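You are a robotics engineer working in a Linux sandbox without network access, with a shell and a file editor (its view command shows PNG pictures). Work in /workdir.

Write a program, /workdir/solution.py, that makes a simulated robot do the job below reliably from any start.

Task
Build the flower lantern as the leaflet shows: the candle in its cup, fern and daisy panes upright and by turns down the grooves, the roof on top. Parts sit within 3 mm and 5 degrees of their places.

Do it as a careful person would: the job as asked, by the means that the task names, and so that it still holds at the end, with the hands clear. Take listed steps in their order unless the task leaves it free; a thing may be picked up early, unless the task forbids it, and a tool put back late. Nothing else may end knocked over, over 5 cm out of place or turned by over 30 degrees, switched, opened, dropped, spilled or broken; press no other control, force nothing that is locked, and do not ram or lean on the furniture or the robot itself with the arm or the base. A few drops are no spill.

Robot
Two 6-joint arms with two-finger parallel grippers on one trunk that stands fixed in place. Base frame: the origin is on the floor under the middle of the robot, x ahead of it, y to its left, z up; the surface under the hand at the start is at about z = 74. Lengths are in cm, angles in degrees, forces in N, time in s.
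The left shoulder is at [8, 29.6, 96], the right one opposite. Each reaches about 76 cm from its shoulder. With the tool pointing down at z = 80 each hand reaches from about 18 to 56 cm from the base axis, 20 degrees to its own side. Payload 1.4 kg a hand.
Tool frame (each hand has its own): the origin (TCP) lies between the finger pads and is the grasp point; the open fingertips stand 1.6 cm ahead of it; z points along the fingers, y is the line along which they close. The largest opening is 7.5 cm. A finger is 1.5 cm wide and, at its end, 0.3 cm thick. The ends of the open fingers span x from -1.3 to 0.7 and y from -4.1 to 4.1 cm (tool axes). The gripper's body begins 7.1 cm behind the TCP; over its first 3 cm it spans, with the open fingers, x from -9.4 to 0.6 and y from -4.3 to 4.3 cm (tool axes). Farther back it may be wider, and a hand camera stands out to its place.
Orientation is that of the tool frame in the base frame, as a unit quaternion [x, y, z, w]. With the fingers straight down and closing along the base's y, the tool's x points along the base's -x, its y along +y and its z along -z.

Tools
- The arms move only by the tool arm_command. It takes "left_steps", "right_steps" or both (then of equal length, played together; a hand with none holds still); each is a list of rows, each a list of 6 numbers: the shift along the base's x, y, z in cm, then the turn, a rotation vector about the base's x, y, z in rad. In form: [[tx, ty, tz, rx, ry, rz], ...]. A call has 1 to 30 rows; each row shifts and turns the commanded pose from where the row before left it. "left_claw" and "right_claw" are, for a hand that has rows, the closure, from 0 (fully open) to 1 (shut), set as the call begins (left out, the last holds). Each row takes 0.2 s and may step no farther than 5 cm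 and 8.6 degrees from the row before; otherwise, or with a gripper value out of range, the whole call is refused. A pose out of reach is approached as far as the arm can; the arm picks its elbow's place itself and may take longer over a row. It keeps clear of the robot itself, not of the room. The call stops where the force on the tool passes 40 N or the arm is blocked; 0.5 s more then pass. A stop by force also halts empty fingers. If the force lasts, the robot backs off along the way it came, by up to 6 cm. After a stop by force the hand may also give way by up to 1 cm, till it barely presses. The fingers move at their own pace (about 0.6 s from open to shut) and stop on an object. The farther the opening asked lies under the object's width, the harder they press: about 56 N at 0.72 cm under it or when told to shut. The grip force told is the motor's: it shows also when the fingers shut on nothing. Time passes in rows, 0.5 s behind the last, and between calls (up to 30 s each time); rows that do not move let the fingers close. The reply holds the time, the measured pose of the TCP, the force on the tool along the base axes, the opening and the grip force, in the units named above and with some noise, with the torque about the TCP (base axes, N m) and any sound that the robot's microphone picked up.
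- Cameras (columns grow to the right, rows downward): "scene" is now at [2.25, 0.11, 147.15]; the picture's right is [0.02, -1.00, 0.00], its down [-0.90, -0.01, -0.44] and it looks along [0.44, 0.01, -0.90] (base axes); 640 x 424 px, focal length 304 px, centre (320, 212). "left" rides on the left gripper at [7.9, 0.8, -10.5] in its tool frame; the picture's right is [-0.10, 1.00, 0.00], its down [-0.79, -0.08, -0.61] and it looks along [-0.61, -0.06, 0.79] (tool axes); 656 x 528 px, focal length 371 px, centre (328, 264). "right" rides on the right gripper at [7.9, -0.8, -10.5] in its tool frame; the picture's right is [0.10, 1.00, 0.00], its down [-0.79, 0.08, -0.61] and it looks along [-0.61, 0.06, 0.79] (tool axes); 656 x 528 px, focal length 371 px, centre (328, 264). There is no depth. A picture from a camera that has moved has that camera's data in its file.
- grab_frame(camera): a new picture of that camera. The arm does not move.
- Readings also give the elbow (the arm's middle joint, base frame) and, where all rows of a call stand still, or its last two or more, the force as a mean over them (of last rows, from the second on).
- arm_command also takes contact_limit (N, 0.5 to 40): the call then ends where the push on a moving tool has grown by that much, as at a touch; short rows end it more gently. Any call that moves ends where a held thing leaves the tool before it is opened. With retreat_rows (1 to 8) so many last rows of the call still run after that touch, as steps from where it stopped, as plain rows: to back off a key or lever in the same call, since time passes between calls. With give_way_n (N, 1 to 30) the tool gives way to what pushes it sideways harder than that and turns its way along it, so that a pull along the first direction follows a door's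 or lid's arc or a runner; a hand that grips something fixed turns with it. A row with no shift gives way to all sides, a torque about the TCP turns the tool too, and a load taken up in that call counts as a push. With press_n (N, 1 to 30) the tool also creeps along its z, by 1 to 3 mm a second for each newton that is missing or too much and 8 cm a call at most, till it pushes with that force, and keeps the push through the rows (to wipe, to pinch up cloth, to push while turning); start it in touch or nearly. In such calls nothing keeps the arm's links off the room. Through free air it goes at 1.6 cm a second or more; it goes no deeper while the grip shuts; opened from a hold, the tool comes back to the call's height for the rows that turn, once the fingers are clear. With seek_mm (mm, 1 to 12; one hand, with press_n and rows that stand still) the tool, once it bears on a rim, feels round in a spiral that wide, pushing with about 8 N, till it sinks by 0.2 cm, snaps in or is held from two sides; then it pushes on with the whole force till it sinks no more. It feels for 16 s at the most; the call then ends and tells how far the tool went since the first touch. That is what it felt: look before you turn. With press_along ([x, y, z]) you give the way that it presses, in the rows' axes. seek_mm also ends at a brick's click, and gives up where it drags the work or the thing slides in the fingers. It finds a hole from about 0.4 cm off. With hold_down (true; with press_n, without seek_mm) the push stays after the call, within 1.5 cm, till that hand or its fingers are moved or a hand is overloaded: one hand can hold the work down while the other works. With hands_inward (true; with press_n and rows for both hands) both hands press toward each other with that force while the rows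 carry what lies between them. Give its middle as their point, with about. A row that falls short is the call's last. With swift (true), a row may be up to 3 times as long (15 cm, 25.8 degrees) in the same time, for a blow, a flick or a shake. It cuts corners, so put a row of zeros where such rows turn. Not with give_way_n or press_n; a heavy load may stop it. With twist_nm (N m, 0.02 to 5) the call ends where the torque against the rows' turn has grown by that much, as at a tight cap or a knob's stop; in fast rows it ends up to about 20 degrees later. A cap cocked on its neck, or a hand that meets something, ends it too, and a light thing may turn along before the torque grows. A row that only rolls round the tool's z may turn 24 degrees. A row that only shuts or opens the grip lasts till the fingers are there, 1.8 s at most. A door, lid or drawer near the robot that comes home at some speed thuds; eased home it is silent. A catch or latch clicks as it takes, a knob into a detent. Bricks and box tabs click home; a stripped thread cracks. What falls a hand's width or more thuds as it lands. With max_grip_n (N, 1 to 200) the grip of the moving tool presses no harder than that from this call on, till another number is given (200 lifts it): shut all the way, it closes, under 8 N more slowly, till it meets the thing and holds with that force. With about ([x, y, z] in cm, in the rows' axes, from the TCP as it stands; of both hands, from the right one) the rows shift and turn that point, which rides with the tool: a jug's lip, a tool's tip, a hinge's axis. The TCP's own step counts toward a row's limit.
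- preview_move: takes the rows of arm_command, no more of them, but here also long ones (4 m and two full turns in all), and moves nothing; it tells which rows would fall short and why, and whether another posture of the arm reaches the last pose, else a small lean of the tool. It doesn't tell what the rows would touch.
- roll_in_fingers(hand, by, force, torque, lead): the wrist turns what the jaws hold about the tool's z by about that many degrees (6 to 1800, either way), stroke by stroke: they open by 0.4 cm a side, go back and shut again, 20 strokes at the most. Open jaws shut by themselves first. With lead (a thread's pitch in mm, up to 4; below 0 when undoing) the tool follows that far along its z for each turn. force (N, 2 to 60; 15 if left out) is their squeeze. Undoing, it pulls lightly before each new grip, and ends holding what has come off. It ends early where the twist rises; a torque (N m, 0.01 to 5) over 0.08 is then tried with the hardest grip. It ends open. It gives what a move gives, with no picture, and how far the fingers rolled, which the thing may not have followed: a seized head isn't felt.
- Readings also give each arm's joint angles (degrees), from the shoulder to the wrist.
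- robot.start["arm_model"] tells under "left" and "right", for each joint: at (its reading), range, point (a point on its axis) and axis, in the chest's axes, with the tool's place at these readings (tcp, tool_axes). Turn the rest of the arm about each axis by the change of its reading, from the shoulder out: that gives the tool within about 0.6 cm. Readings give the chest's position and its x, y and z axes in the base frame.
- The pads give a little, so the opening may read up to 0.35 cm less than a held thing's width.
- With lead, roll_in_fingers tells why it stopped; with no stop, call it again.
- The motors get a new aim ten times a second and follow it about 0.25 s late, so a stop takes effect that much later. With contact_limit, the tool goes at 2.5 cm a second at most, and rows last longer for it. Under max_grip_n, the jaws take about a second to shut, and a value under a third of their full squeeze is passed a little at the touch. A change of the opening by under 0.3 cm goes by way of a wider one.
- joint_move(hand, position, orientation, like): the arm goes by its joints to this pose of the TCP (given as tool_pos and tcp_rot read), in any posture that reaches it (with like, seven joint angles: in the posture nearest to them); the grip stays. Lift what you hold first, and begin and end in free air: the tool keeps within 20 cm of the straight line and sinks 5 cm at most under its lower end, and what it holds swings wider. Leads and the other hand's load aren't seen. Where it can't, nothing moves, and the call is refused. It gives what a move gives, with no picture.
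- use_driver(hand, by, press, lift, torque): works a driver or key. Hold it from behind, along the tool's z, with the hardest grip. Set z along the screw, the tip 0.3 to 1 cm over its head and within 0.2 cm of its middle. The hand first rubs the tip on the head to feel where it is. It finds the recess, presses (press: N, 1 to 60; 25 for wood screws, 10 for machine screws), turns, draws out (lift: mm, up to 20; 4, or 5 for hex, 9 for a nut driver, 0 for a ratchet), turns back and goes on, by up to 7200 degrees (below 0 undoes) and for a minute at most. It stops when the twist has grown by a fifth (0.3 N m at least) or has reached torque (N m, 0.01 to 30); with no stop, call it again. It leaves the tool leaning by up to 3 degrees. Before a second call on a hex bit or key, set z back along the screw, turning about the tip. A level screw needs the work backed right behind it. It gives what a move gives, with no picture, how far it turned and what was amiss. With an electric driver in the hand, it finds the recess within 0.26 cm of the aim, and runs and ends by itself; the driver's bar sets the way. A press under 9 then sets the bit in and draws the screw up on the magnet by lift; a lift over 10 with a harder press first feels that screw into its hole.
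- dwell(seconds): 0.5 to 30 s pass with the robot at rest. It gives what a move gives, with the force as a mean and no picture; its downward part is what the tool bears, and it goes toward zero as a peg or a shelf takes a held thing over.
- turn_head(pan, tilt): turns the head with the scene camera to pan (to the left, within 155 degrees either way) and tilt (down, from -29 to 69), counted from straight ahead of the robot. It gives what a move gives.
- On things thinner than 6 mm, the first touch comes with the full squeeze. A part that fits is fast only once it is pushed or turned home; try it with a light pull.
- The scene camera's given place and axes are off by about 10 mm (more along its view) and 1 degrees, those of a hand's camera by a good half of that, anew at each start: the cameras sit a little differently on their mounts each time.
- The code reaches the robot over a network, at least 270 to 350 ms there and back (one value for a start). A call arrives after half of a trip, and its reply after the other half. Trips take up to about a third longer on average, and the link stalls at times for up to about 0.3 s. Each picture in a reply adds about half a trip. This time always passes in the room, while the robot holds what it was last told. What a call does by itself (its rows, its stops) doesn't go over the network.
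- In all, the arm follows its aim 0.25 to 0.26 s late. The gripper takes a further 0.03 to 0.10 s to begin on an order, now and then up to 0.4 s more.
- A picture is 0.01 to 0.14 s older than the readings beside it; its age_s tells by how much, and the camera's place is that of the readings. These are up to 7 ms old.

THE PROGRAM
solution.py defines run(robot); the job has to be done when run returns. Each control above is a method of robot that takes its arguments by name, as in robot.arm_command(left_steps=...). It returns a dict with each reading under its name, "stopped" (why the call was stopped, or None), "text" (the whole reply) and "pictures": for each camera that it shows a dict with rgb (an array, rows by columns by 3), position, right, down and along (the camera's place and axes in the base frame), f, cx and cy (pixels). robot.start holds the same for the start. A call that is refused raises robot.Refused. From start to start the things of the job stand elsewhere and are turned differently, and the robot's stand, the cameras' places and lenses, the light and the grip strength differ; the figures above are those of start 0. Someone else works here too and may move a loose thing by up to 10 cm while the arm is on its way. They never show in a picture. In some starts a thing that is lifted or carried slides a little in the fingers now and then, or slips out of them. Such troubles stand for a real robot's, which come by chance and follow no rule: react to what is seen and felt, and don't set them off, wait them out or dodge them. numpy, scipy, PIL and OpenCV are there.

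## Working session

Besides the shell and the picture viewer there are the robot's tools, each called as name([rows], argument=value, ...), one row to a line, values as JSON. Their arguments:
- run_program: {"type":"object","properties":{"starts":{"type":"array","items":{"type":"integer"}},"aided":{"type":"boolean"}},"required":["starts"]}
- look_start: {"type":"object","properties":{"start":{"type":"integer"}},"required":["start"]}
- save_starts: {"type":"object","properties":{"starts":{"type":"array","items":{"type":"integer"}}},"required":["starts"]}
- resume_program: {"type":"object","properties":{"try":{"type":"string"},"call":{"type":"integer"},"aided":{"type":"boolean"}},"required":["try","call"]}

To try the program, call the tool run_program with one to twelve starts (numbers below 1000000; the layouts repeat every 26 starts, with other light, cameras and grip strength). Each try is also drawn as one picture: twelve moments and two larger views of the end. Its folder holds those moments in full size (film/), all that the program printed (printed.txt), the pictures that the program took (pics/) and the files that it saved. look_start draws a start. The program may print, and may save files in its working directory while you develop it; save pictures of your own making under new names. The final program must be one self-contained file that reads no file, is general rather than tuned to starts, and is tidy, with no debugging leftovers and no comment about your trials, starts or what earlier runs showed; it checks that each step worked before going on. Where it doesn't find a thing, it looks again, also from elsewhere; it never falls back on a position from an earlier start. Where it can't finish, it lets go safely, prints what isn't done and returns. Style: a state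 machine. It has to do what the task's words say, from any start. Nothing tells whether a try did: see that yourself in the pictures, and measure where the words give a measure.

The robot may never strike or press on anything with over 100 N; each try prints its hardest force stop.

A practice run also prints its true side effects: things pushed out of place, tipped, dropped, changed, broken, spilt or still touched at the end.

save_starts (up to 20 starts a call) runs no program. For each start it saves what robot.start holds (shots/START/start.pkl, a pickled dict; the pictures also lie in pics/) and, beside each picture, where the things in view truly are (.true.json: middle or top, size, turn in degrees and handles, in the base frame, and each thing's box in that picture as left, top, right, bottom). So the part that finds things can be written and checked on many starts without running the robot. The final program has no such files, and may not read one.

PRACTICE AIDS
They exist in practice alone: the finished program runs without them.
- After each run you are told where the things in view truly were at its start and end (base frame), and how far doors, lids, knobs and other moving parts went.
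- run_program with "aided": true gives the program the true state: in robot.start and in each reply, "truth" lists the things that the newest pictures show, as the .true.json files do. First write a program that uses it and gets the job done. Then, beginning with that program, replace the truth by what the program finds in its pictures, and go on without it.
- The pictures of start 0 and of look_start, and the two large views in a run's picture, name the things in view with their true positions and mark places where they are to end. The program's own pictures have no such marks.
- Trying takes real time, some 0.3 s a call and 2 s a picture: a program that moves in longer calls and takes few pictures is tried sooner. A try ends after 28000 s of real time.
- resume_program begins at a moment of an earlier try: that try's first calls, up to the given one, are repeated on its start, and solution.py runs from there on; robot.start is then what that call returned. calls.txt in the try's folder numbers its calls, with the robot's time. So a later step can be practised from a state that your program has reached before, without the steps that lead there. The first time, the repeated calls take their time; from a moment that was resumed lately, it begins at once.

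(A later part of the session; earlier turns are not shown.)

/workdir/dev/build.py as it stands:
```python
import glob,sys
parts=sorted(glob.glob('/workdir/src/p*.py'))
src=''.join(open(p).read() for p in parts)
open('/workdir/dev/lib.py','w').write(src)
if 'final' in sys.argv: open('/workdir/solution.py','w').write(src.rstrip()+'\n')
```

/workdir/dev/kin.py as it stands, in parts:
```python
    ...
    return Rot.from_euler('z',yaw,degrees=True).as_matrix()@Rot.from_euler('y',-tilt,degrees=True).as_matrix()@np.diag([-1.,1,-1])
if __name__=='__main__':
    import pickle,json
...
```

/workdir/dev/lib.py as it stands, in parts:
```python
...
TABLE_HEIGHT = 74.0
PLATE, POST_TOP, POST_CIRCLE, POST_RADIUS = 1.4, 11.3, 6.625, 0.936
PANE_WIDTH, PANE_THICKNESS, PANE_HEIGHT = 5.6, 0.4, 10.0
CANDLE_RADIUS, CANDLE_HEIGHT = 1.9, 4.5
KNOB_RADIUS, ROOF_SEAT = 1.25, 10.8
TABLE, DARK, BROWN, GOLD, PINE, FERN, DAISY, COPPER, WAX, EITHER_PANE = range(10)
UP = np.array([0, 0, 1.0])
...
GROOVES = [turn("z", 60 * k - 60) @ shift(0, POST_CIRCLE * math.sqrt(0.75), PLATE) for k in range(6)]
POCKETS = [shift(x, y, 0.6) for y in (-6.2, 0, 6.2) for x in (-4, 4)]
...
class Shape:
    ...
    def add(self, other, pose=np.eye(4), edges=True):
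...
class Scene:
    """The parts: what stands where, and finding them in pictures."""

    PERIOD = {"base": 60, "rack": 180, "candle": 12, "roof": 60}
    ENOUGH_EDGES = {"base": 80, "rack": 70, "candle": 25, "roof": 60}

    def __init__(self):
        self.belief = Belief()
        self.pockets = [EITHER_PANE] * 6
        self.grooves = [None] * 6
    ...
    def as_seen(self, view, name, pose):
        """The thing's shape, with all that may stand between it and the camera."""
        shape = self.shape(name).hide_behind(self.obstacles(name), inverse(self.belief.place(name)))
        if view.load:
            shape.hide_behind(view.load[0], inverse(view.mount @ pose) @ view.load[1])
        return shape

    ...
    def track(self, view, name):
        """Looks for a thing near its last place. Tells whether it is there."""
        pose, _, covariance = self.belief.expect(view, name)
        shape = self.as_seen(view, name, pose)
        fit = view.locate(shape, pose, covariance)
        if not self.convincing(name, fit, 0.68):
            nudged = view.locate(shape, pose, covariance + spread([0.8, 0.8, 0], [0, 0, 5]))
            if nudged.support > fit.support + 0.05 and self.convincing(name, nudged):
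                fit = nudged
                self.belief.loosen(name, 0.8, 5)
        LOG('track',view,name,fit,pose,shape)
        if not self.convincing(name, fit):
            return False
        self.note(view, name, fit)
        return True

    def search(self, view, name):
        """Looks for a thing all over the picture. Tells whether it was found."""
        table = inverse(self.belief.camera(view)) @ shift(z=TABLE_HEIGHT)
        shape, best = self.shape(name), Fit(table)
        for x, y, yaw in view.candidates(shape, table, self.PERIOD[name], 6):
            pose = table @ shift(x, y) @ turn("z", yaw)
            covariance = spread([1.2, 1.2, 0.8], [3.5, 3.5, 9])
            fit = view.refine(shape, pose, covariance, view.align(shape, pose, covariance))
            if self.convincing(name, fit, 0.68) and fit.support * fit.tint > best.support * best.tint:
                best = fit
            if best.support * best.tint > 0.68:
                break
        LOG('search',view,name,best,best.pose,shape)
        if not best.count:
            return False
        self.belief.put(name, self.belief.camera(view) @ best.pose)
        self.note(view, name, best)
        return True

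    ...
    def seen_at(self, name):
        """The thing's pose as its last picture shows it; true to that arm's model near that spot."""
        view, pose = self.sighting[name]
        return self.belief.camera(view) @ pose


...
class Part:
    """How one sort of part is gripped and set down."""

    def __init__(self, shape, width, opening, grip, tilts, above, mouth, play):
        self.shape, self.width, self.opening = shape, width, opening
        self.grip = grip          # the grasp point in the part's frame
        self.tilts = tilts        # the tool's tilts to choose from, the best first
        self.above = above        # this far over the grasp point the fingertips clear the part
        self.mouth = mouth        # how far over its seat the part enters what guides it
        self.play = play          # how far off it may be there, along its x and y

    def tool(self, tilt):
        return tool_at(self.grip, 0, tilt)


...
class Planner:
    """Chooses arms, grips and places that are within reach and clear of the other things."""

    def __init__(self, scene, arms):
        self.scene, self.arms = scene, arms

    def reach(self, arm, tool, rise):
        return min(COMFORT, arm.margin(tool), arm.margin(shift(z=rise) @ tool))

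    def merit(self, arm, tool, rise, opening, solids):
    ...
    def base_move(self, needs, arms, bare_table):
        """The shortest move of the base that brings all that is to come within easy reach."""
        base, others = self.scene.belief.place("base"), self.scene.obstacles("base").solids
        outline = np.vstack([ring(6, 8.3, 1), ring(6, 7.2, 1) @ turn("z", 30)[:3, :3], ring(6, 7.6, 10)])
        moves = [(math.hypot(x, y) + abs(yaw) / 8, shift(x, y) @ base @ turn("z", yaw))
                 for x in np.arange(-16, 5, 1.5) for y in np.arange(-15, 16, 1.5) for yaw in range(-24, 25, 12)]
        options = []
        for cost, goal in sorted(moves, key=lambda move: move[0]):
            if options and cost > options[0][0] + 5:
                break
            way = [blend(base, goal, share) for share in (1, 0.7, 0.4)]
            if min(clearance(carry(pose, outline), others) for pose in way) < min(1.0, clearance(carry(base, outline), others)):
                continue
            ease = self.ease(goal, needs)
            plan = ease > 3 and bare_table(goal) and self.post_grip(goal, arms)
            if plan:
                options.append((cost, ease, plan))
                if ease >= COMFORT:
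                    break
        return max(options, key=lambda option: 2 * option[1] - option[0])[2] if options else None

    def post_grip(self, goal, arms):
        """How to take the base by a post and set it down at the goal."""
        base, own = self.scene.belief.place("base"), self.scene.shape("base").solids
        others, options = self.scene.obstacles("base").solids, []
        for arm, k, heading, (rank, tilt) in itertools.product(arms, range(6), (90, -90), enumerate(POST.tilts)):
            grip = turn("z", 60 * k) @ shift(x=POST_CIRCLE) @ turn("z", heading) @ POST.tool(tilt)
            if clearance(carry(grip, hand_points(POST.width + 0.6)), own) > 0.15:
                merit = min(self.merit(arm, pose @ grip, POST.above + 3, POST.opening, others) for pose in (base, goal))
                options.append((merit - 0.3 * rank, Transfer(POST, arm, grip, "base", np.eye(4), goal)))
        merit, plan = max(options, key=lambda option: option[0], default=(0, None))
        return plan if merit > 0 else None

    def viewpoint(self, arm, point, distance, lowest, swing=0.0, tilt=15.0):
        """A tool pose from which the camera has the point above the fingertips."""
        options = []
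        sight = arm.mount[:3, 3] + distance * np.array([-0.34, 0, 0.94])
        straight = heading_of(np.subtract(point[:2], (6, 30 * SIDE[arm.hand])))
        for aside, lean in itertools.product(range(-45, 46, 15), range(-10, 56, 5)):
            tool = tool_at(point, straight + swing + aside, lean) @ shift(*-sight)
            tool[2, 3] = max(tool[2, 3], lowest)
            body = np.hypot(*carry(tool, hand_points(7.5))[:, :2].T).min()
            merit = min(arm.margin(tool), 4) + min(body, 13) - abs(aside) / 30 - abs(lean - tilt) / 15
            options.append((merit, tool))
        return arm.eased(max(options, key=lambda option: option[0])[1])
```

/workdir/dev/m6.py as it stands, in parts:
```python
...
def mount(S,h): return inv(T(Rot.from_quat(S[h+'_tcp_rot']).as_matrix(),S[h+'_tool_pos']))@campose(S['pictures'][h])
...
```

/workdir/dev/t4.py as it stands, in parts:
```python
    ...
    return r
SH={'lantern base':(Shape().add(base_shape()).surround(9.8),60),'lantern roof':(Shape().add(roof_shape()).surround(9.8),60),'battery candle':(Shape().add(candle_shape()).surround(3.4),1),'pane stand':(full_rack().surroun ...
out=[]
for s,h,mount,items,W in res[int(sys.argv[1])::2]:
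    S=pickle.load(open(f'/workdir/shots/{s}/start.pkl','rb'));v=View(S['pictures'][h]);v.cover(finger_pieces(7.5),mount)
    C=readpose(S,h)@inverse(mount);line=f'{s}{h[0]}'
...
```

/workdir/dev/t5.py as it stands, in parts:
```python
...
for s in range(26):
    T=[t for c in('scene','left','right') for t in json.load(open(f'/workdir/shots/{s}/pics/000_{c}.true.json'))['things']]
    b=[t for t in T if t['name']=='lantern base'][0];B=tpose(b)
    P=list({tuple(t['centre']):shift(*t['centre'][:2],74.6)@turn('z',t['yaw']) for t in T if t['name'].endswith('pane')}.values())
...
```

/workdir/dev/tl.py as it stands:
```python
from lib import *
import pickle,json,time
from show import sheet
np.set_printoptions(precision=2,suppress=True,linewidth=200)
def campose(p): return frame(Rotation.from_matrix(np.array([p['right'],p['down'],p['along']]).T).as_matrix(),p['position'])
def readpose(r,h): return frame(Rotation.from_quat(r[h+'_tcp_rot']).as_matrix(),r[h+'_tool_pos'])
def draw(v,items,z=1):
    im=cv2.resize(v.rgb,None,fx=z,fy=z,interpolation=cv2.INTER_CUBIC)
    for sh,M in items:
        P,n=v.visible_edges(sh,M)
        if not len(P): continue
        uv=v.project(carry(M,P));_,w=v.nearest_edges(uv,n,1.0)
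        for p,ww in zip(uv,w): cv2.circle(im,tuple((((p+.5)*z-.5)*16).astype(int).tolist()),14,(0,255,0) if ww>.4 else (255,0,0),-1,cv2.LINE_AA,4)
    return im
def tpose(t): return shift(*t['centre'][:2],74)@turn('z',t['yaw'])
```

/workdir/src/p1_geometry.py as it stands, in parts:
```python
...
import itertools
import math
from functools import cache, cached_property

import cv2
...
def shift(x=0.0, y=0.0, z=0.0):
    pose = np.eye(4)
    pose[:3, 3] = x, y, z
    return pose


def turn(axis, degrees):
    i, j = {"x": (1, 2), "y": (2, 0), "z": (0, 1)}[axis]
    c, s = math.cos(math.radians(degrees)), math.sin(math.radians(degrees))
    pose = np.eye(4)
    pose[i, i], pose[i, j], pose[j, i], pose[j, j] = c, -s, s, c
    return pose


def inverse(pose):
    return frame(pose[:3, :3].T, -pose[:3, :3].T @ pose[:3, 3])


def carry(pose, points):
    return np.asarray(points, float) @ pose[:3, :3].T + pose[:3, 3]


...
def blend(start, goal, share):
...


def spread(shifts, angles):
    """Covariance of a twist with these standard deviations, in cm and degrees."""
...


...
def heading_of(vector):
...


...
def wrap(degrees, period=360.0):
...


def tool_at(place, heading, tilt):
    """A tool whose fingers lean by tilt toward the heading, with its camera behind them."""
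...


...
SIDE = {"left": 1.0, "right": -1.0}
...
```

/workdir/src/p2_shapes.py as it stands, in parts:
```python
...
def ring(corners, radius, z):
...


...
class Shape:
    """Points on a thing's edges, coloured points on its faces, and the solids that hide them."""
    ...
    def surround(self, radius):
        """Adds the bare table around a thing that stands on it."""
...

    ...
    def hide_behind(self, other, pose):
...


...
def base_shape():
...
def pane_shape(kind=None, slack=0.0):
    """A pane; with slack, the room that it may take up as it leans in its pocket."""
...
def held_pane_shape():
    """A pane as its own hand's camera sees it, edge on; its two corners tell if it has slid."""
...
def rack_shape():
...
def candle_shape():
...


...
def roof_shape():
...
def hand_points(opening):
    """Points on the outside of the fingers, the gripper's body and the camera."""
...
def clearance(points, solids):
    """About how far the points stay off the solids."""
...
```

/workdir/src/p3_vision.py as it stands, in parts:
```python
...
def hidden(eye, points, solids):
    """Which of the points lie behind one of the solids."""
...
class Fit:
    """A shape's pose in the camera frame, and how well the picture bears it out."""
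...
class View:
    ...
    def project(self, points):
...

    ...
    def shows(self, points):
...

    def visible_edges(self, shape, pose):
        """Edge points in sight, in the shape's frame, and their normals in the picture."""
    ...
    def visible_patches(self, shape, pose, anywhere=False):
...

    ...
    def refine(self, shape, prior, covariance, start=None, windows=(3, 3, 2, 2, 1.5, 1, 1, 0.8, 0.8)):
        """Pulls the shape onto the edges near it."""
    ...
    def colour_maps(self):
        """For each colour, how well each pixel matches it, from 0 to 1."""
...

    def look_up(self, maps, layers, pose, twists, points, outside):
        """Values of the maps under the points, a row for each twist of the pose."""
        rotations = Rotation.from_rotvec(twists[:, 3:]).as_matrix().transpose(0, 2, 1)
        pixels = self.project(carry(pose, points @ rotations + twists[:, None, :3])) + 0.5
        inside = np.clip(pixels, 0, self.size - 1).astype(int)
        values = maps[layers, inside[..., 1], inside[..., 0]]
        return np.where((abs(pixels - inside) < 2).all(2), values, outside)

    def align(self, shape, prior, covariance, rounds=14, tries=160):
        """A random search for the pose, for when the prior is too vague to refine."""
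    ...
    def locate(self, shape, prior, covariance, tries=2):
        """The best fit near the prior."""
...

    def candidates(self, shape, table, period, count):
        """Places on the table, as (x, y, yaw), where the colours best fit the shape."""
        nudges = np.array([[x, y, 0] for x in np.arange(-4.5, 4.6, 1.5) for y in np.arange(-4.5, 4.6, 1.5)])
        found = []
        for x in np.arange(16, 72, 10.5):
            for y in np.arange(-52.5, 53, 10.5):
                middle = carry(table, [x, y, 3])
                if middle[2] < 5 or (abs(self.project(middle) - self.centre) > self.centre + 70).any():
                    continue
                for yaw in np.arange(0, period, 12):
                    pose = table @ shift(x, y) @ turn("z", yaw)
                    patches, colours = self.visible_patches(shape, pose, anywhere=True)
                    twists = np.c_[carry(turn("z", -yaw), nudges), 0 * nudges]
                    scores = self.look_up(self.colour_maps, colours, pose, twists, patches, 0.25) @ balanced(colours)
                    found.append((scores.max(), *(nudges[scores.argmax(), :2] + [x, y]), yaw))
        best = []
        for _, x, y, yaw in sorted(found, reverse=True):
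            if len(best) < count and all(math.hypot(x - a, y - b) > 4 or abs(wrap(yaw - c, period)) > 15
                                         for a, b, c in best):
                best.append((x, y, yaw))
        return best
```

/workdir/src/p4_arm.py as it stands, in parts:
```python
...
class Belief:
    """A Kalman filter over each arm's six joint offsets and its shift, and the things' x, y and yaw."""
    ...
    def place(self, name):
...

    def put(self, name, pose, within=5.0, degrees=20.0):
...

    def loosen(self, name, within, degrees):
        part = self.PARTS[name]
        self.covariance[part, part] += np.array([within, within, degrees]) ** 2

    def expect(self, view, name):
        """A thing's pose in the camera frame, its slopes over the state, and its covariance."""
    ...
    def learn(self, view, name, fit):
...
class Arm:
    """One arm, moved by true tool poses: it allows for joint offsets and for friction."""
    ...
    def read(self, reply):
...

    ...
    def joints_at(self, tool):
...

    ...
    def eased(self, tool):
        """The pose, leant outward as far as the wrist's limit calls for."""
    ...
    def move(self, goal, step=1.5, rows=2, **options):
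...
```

View /tmp/a.png

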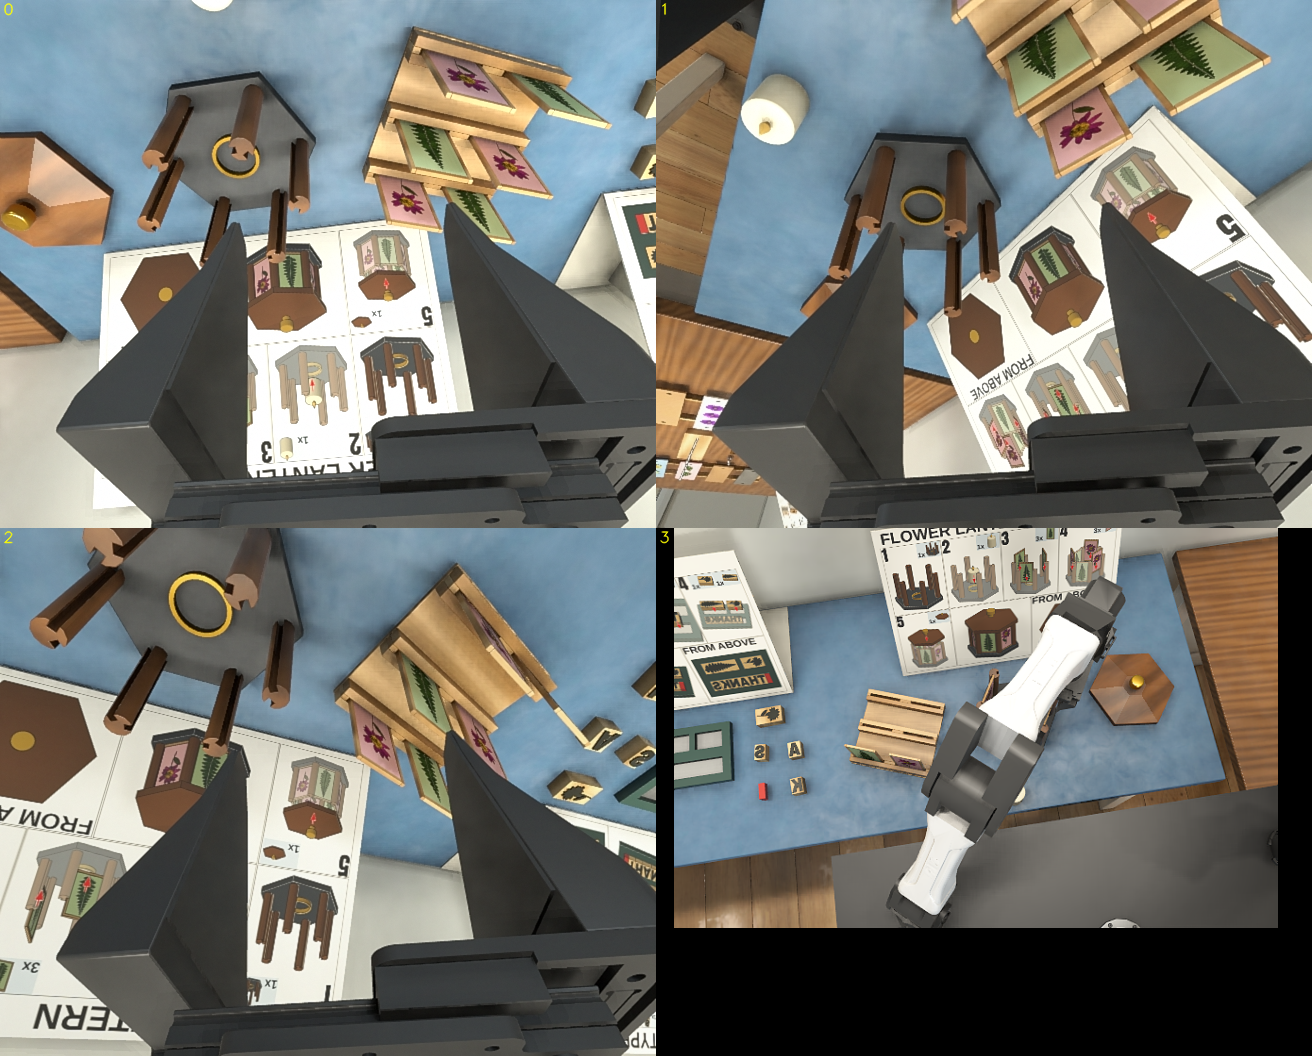

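```bash
cd /workdir && python3 - <<'E'
import re
p='src/p1_geometry.py';s=open(p).read()
s=s.replace("import math\nfrom functools","import math\nfrom dataclasses import dataclass, replace\nfrom functools");open(p,'w').write(s)
p='src/p3_vision.py';s=open(p).read()
s=s.replace("def candidates(self, shape, table, period, count):","def candidates(self, shape, table, yaws, count):")
s=s.replace("for yaw in np.arange(0, period, 12):","for yaw in yaws:")
s=s.replace("abs(wrap(yaw - c, period)) > 15","abs(wrap(yaw - c, 12 * len(yaws))) > 15")
s=s.replace('''    def look_up(self, maps''','''    def colours_at(self, points):
        """How well each colour matches at these points of the camera frame, a row for each colour."""
        columns, rows = self.project(points).round().astype(int).T
        return self.colour_maps[:, rows, columns]

    def look_up(self, maps''')
open(p,'w').write(s)
p='src/p4_arm.py';s=open(p).read()
s=s.replace("np.array([within, within, degrees]) ** 2","np.array([within, within, degrees * (name != \"candle\")]) ** 2")
open(p,'w').write(s)
E
cat > src/p5_scene.py <<'E'
# ------------------------------------------------------------------------------- scene

class Scene:
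    """The parts: what stands where, and finding them in pictures."""

    PERIOD = {"base": 60, "rack": 180, "candle": 12, "roof": 60}
    ENOUGH_EDGES = {"base": 80, "rack": 70, "candle": 25, "roof": 60}

    def __init__(self):
        self.belief = Belief()
        self.pockets = [EITHER_PANE] * 6
        self.grooves = [None] * 6
        self.candle_in = False
        self.roof_on = False
        self.sighting = {}
        self.overviews = []

    def needed(self):
        """The things that the job still has to do with."""
        wanted = {"base": True, "rack": any(self.pockets), "roof": not self.roof_on, "candle": not self.candle_in}
        return [name for name in wanted if wanted[name]]

    def shape(self, name):
        shape = Shape()
        if name == "base":
            shape.add(base_shape()).surround(9.8)
            if self.candle_in:
                shape.hide_behind(candle_shape(), shift(z=PLATE))
            if self.roof_on:
                shape.hide_behind(roof_shape(), shift(z=ROOF_SEAT))
            for groove, kind in zip(GROOVES, self.grooves):
                if kind:
                    shape.add(pane_shape(kind, 0.05), groove, edges=False)
        elif name == "rack":
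            shape.add(rack_shape()).surround(11.5)
            for pocket, kind in zip(POCKETS, self.pockets):
                if kind:
                    shape.add(pane_shape(kind, 0.35), pocket, edges=False)
        else:
            shape.add(candle_shape() if name == "candle" else roof_shape()).surround(3.4 if name == "candle" else 9.8)
        return shape

    def obstacles(self, apart_from=None):
        shape = Shape()
        for name in self.belief.known - {apart_from}:
            shape.hide_behind(self.shape(name), self.belief.place(name))
        return shape

    def as_seen(self, view, name, pose):
        """The thing's shape, with all that may stand between it and the camera."""
        shape = self.shape(name).hide_behind(self.obstacles(name), inverse(self.belief.camera(view) @ pose))
        if view.load:
            shape.hide_behind(view.load[0], inverse(view.mount @ pose) @ view.load[1])
        return shape

    def convincing(self, name, fit, support=0.6):
        return fit.support > support and fit.tint > 0.6 and fit.count >= self.ENOUGH_EDGES[name]

    def in_sight(self, view, name):
        pose = self.belief.expect(view, name)[0]
        return len(view.visible_edges(self.as_seen(view, name, pose), pose)[0]) > 1.5 * self.ENOUGH_EDGES[name]

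    def track(self, view, name):
        """Looks for a thing near its last place. Tells whether it is there."""
        pose, _, covariance = self.belief.expect(view, name)
        shape = self.as_seen(view, name, pose)
        fit = view.locate(shape, pose, covariance)
        if not self.convincing(name, fit, 0.68):
            nudged = view.locate(shape, pose, covariance + spread([0.8, 0.8, 0], [0, 0, 5 * (name != "candle")]))
            if nudged.support > fit.support + 0.05 and self.convincing(name, nudged):
                fit = nudged
                self.belief.loosen(name, 0.8, 5)
        if not self.convincing(name, fit):
            return False
        self.note(view, name, fit)
        return True

    def search(self, view, name):
        """Looks for a thing all over the picture. Tells whether it was found."""
        table = inverse(self.belief.camera(view)) @ shift(z=TABLE_HEIGHT)
        shape, best = self.shape(name), Fit(table)
        yaws = heading_of(self.belief.place(name)[:3, 0]) + np.arange(6, self.PERIOD[name], 12) - self.PERIOD[name] / 2
        for x, y, yaw in view.candidates(shape, table, yaws, 6):
            pose = table @ shift(x, y) @ turn("z", yaw)
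            covariance = spread([1.2, 1.2, 0.8], [3.5, 3.5, 9])
            seen = self.as_seen(view, name, pose)
            fit = view.refine(seen, pose, covariance, view.align(seen, pose, covariance))
            if self.convincing(name, fit, 0.68) and fit.support * fit.tint > best.support * best.tint:
                best = fit
            if best.support * best.tint > 0.68:
                break
        if not best.count:
            return False
        self.belief.put(name, self.belief.camera(view) @ best.pose)
        self.note(view, name, best)
        return True

    def note(self, view, name, fit):
        self.belief.learn(view, name, fit)
        self.sighting[name] = view, fit.pose

    def seen_at(self, name):
        """The thing's pose as its last picture shows it; true to that arm's model near that spot."""
        view, pose = self.sighting[name]
        return self.belief.camera(view) @ pose

    def sort_panes(self):
        """Tells ferns from daisies by their colours, as far as the rack's last picture shows them."""
        view, pose = self.sighting["rack"]
        solids = self.as_seen(view, "rack", pose).solids
        for k in (k for k in range(6) if self.pockets[k] == EITHER_PANE):
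            pane = Shape().add(pane_shape(EITHER_PANE, 0.35), POCKETS[k])
            pane.solids = solids
            points, _ = view.visible_patches(pane, pose)
            fern, daisy = view.colours_at(carry(pose, points))[[FERN, DAISY]].sum(1)
            if max(fern, daisy) > max(3, 4 * min(fern, daisy)):
                self.pockets[k] = FERN if fern > daisy else DAISY

    def bare_table(self, points):
        """Whether the overviews show table under these points, where no known thing hides them."""
        solids = self.obstacles().solids
        seen, bare = np.zeros((2, len(points)), bool)
        for view in self.overviews:
            camera = self.belief.camera(view)
            placed = carry(inverse(camera), points)
            shown = view.shows(placed) & ~hidden(camera[:3, 3], points, solids)
            seen |= shown
            bare[shown] |= view.colours_at(placed[shown])[TABLE] > 0.5
        return (seen & ~bare).sum() <= 1


E
cat > src/p6_plan.py <<'E'
# ---------------------------------------------------------------------------- planning

@dataclass(eq=False)
class Part:
    """How one sort of part is gripped and set down."""

    shape: Shape
    width: float        # between the pads
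    opening: float      # of the fingers as they come down over it
    grips: list         # tool poses in the part's frame, the best first
    above: float        # this far over the grip the fingertips clear the part
    mouth: float        # how far over its seat the part enters what guides it
    play: tuple         # how far off it may be there, along its x and y


def grips_at(point, tilts, headings=(0,)):
    return [tool_at(point, heading, tilt) for tilt in tilts for heading in headings]


CANDLE = Part(candle_shape(), 2 * CANDLE_RADIUS, 6.2, grips_at((0, 0, 4.1), (23, 26, 20, 29)), 4.6, 0.8, (0.09, 0.09))
PANE = Part(held_pane_shape(), PANE_THICKNESS, 3.0, grips_at((-0.9, 0, 9.0), (5, 10, 0, 15, -5, 20, 25)),
            3.4, POST_TOP - PLATE, (0.09, 0.055))
ROOF = Part(roof_shape(), 2 * KNOB_RADIUS, 5.5, grips_at((0, 0, 4.8), (10, 15, 5, 20, 25, 30, 35), (0, 20, 40)),
            3.0, POST_TOP - ROOF_SEAT, (0.09, 0.09))
BASE = Part(base_shape(), 2 * POST_RADIUS, 4.0,
            grips_at((POST_CIRCLE, 0, POST_TOP - 0.9), (15, 20, 10, 25, 5, 30, 0), (90, -90)), 3.4, 0, (1, 1))

HALF_TURNS = [turn("z", 0), turn("z", 180)]
SIXTH_TURNS = [turn("z", 60 * k) for k in range(6)]
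USABLE, SAFE, EASY = 1.0, 3.0, 6.0      # margins to the joint limits, in degrees


@dataclass(eq=False)
class Transfer:
    """One part's way, by one arm, from where it stands to its seat."""

    part: Part
    arm: Arm
    grip: np.ndarray
    source: str                 # the thing that it is taken from, or the part itself
    pickup: np.ndarray          # the part's pose on that thing
    pocket: int
    margin: float               # to the joint limits; below 0 where the hand has no room
    merit: float
    seat: np.ndarray = None     # the part's pose on the base; for the base, its new pose on the table
    groove: int = None


def worth(transfers):
    return min((min(plan.margin, SAFE) for plan in transfers), default=SAFE), sum(plan.merit for plan in transfers)


class Planner:
    """Chooses arms, grips and places that are within reach and clear of the other things."""

    def __init__(self, scene, arms):
        self.scene, self.arms = scene, arms

    @staticmethod
    def rate(arm, tool, rise, opening, solids):
        """The margin and the merit of a tool pose that is come to from this far above."""
        margin, room = min(EASY, arm.margin(tool), arm.margin(shift(z=rise) @ tool)), 0.7
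        if solids and margin > USABLE:
            points = carry(tool, hand_points(opening))
            room = min(room, clearance(points, solids), np.hypot(*points[:, :2].T).min() - 11)
        if room < 0.15:
            return -10.0, -20.0
        return margin, margin + 5 * room - abs(arm.joints_at(tool)[5]) / 100

    def pickups(self, part, source, poses, pocket=None):
        """For each arm and grip, the best way to take the part in one of these poses."""
        thing, solids = self.scene.belief.place(source), self.scene.obstacles().solids
        plans = []
        for arm, (rank, grip) in itertools.product(self.arms.values(), enumerate(part.grips)):
            options = [(*self.rate(arm, thing @ pose @ grip, part.above + 3, part.opening, solids), pose)
                       for pose in poses]
            margin, merit, pose = max(options, key=lambda option: option[1])
            plans.append(Transfer(part, arm, grip, source, pose, pocket, margin, merit - 2 * rank / len(part.grips)))
        return [plan for plan in plans if plan.margin > USABLE] or [max(plans, key=lambda plan: plan.merit)]

    def all_pickups(self):
        """The ways to take each part that is still to come, under its name or its pocket's number."""
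        scene = self.scene
        pickups = {k: self.pickups(PANE, "rack", [POCKETS[k] @ half for half in HALF_TURNS], k)
                   for k in range(6) if scene.pockets[k]}
        if not scene.candle_in:
            pickups["candle"] = self.pickups(CANDLE, "candle", [turn("z", 20 * k) for k in range(18)])
        if not scene.roof_on:
            pickups["roof"] = self.pickups(ROOF, "roof", SIXTH_TURNS)
        return pickups

    def best_seat(self, base, plan, groove, solids):
        """The best way round for the part to sit on the base, as (margin, merit, seat)."""
        part = plan.part
        if part is PANE:
            seats = [GROOVES[groove] @ half for half in HALF_TURNS]
        elif part is CANDLE:
            seats = [sixth @ turn("z", 30) @ shift(z=PLATE) for sixth in SIXTH_TURNS]
        else:
            seats = [sixth @ shift(z=ROOF_SEAT) for sixth in SIXTH_TURNS]
        rise = POST_TOP + 1.0 - seats[0][2, 3]
        return max(((*self.rate(plan.arm, shift(z=0.2) @ base @ seat @ plan.grip, rise, part.width + 1.0, solids), seat)
                    for seat in seats), key=lambda option: option[1])

    def schedule(self, base, pickups, thorough=True):
        """The best transfers for all that is left, in the leaflet's order, with the base at this pose."""
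        scene, seats = self.scene, {}
        solids = thorough and scene.obstacles("base").hide_behind(scene.shape("base"), base).solids

        @cache
        def best(source, groove=None):
            plans = []
            for plan in pickups[source]:
                key = plan.arm, id(plan.grip), groove
                if key not in seats:
                    seats[key] = self.best_seat(base, plan, groove, solids)
                margin, merit, seat = seats[key]
                plans.append(replace(plan, margin=min(margin, plan.margin), merit=merit + plan.merit,
                                     seat=seat, groove=groove))
            return max(plans, key=lambda plan: worth([plan]))

        def panes_for(kinds):
            plans = []
            for kind in (FERN, DAISY):
                pockets = [k for k in range(6) if scene.pockets[k] == kind]
                grooves = [k for k in range(6) if kinds[k] == kind and not scene.grooves[k]]
                plans += max(([best(*pair) for pair in zip(pockets, order)]
                              for order in itertools.permutations(grooves)), key=worth)
            return plans

        patterns = [kinds for kinds in ([FERN, DAISY] * 3, [DAISY, FERN] * 3)
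                    if all(placed in (None, kind) for placed, kind in zip(scene.grooves, kinds))]
        return ([best("candle")] if "candle" in pickups else []) + max(map(panes_for, patterns), key=worth) + (
            [best("roof")] if "roof" in pickups else [])

    def base_move(self, pickups):
        """The shortest move of the base that brings all that is to come within easy reach."""
        base, others = self.scene.belief.place("base"), self.scene.obstacles("base").solids
        foot = np.vstack([ring(6, 8.3, 0), ring(6, 7.2, 0) @ turn("z", 30)[:3, :3]])
        outline = np.vstack([foot + UP, ring(6, 7.6, 10)])
        gap = min(1.0, clearance(carry(base, outline), others))
        moves = [(max(0, math.hypot(x, y) - 4.6) + math.hypot(x, y) / 2 + abs(yaw) / 12, shift(x, y) @ base @ turn("z", yaw))
                 for x in np.arange(-15, 4, 1.5) for y in np.arange(-15, 16, 1.5) for yaw in range(-24, 25, 12)]
        options = []
        for cost, goal in sorted(moves, key=lambda move: move[0]):
            if options and cost > options[0][0] + 2:
                break
            if any(clearance(carry(blend(base, goal, share), outline), others) < gap for share in (1, 0.7, 0.4)):
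                continue
            for thorough in (False, True):
                margin = min(plan.margin for plan in self.schedule(goal, pickups, thorough))
                if margin < SAFE + 0.8:
                    break
            else:
                plan = self.scene.bare_table(carry(goal, 1.1 * foot)) and self.base_grip(goal)
                if plan:
                    options.append((cost, margin, plan))
                    if margin >= EASY:
                        break
        return max(options, key=lambda option: option[1] - option[0])[2] if options else None

    def base_grip(self, goal):
        """How to take the base by a post and set it down at the goal."""
        base, own = self.scene.belief.place("base"), self.scene.shape("base").solids
        others, plans = self.scene.obstacles("base").solids, []
        for arm, sixth, (rank, grip) in itertools.product(self.arms.values(), SIXTH_TURNS, enumerate(BASE.grips)):
            if clearance(carry(sixth @ grip, hand_points(BASE.opening)), own) > 0.15:
                margin, merit = min(self.rate(arm, pose @ sixth @ grip, BASE.above + 3, BASE.opening, others)
                                    for pose in (base, goal))
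                plans.append(Transfer(BASE, arm, grip, "base", sixth, None, margin, merit - 0.15 * rank, goal @ sixth))
        return max((plan for plan in plans if plan.margin > USABLE), key=lambda plan: plan.merit, default=None)

    @staticmethod
    def viewpoint(arm, point, distance, lowest, swing=0.0, tilt=15.0):
        """A tool pose from which the camera has the point above the fingertips."""
        options = []
        sight = arm.mount[:3, 3] + distance * np.array([-0.34, 0, 0.94])
        straight = heading_of(np.subtract(point[:2], (6, 30 * SIDE[arm.hand])))
        for aside, lean in itertools.product(range(-45, 46, 15), range(-10, 56, 5)):
            tool = tool_at(point, straight + swing + aside, lean) @ shift(*-sight)
            tool[2, 3] = max(tool[2, 3], lowest)
            body = np.hypot(*carry(tool, hand_points(7.5))[:, :2].T).min()
            merit = min(arm.margin(tool), 4) + min(body, 13) - abs(aside) / 30 - abs(lean - tilt) / 15
            options.append((merit, tool))
        return arm.eased(max(options, key=lambda option: option[0])[1])


E
cat > dev/t7.py <<'E'
from tl import *
import sys
class R: pass
def setup(s):
    r=R();r.start=pickle.load(open(f'/workdir/shots/{s}/start.pkl','rb'))
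    T=[t for c in('scene','left','right') for t in json.load(open(f'/workdir/shots/{s}/pics/000_{c}.true.json'))['things']]
    g=lambda n:([t for t in T if t['name']==n]+[None])[0]
    sc=Scene();B=sc.belief;arms={h:Arm(r,h,B) for h in SIDE};pl=Planner(sc,arms)
    P=list({tuple(t['centre']):t for t in T if t['name'].endswith('pane')}.values())
    rk=g('pane stand') or dict(centre=np.mean([p['centre'] for p in P],0),yaw=P[0]['yaw'])
    for n,t in(('base',g('lantern base')),('rack',rk),('candle',g('battery candle')),('roof',g('lantern roof'))): B.put(n,tpose(t))
    sc.pockets=[FERN if min(P,key=lambda p:np.hypot(*(p['centre'][:2]-(B.place('rack')@k)[:2,3])))['name'][0]=='f' else DAISY for k in POCKETS]
    return sc,arms,pl
d=lambda p:f"{p.arm.hand[0]}{math.degrees(math.atan2(math.hypot(*p.grip[:2,2])*np.sign(p.grip[0,2]+1e-3*(p.part is not PANE)*99),-p.grip[2,2])):.0f}/{p.margin:.0f}/{p.merit:.0f}"
if __name__=='__main__':
  for s in range(int(sys.argv[1]),26,2):
    sc,arms,pl=setup(s);B=sc.belief;t0=time.time()
    S=pl.schedule(B.place('base'),pl.all_pickups())
    line=f'{s:2d} c '+d(S[0]);B.known.discard('candle');sc.candle_in=True
    G=pl.all_pickups();S=pl.schedule(B.place('base'),G);e=min(p.margin for p in S);line+=f' e{e:.0f}'
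    if e<SAFE:
        m=pl.base_move(G)
        if m is None: line+=' NOMOVE'
        else:
            goal=m.seat@inverse(m.pickup)
            line+=f" move {m.arm.hand[0]} {(goal-B.place('base'))[:2,3]} {heading_of((inverse(B.place('base'))@goal)[:3,0]):.0f}";B.put('base',goal);S=pl.schedule(goal,G)
    print(line,*map(d,S),f'{time.time()-t0:.0f}s',flush=True)
E
python3 dev/build.py; cd dev; export OMP_NUM_THREADS=1 OPENBLAS_NUM_THREADS=1; (timeout 560 python3 t7.py 0 > /tmp/o0 2>&1 &  timeout 560 python3 t7.py 1 > /tmp/o1 2>&1; wait); sort -n /tmp/o0 /tmp/o1
```

```text
 0 c r23/6/19 e6 l5/6/17 l25/6/16 l15/6/17 r25/6/17 l5/6/17 l10/6/18 r10/6/18 3s
 1 c l23/6/19 e6 l5/6/17 l15/6/17 l15/6/17 r20/6/17 l5/6/18 l5/6/18 r10/6/18 3s
 2 c r23/6/19 e-15 move l [-1.5  1.5] -12 l5/6/18 l25/6/16 l10/6/18 l10/6/18 l5/6/18 l25/6/16 r15/6/17 11s
 3 c r23/6/19 e6 l5/6/18 l5/6/18 l10/6/17 l5/6/17 l10/6/18 l5/6/18 r15/6/17 3s
 4 c r23/6/19 e6 l5/6/18 l5/6/18 l5/6/18 l5/6/17 l5/6/18 l5/6/18 r10/6/18 4s
 5 c r23/6/19 e6 l10/6/18 r10/6/18 l20/6/17 r5/6/18 l10/6/18 l20/6/17 r10/6/18 4s
 6 c r23/6/19 e6 l5/6/18 l5/6/17 l10/6/17 l5/6/18 l5/6/18 l25/6/15 r15/6/17 3s
 7 c l23/6/19 e-15 move l [-4.5  6. ] -12 l5/6/18 l25/6/16 l5/6/18 l20/6/17 l5/6/18 l10/6/18 r10/6/18 32s
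 8 c r23/6/19 e-15 move l [-1.5  1.5] -0 l5/6/17 l25/6/15 l10/6/18 l10/6/18 l5/6/17 l25/6/15 r15/6/17 8s
 9 c l23/6/19 e-15 move l [-3.   1.5] -0 l5/6/17 l25/6/16 l15/6/17 r15/6/18 l5/6/18 l10/6/18 r10/6/18 6s
10 c l23/6/19 e-15 move l [-3.   1.5] -0 l5/6/17 l10/6/18 l25/6/15 l5/6/17 l10/6/18 l25/6/15 r25/6/17 6s
11 c l23/6/18 e6 l5/6/18 l5/6/18 l5/6/18 l5/6/18 l5/6/18 l5/6/18 l10/6/18 4s
12 c r23/6/19 e6 l5/6/17 r25/6/17 l15/6/17 r20/6/17 l5/6/17 l15/6/17 r10/6/18 4s
13 c l23/6/19 e-15 move r [-4.5  3. ] 24 l5/6/17 l25/6/16 l25/6/16 r25/6/16 l10/6/18 l10/6/18 r10/6/18 22s
14 c r23/6/19 e6 r10/6/18 l10/6/18 l10/6/18 r5/6/18 r10/6/18 r5/6/18 r10/6/18 3s
15 c r23/6/18 e6 r15/6/17 r5/6/18 l5/6/17 r10/6/18 l10/6/18 l10/6/18 r10/6/18 3s
16 c l23/6/19 e3 move l [0. 0.] -12 l5/6/18 l5/6/18 l15/6/17 l5/6/17 l5/6/18 l10/6/17 r10/6/18 9s
17 c l23/6/19 e4 l5/6/17 l10/6/18 l5/6/18 l5/6/18 l5/6/18 l25/4/13 r10/6/18 3s
18 c r23/6/19 e6 r15/6/18 r10/6/18 l15/6/17 r10/6/18 l5/6/18 l10/6/18 r10/6/18 3s
19 c r23/6/18 e6 r10/6/18 r5/6/18 l15/6/17 r5/6/18 r10/6/18 r5/6/18 r10/6/18 3s
20 c r23/6/19 e-15 move r [-7.5  4.5] -24 l5/6/18 l25/6/16 l10/6/18 l10/6/18 l5/6/17 l25/6/16 r10/6/18 30s
21 c r23/6/19 e6 l5/6/18 l5/6/17 l5/6/18 l5/6/18 l5/6/18 l5/6/18 r10/6/18 3s
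22 c r23/6/19 e6 l5/6/17 r20/6/17 l20/6/17 r10/6/18 l10/6/18 l10/6/18 r10/6/18 2s
23 c r23/6/19 e0 move l [-1.5  0. ] -0 r25/6/16 l25/6/17 l15/6/17 r10/6/18 l15/6/17 l20/6/17 r30/6/16 3s
24 c r23/6/19 e6 l5/6/18 l5/6/17 l20/6/16 l5/6/17 l5/6/18 l15/6/17 r15/6/17 3s
25 c l23/6/19 e6 r15/6/18 r5/6/18 l15/6/17 r5/6/18 r25/6/17 r15/6/17 r10/6/18 3s
```

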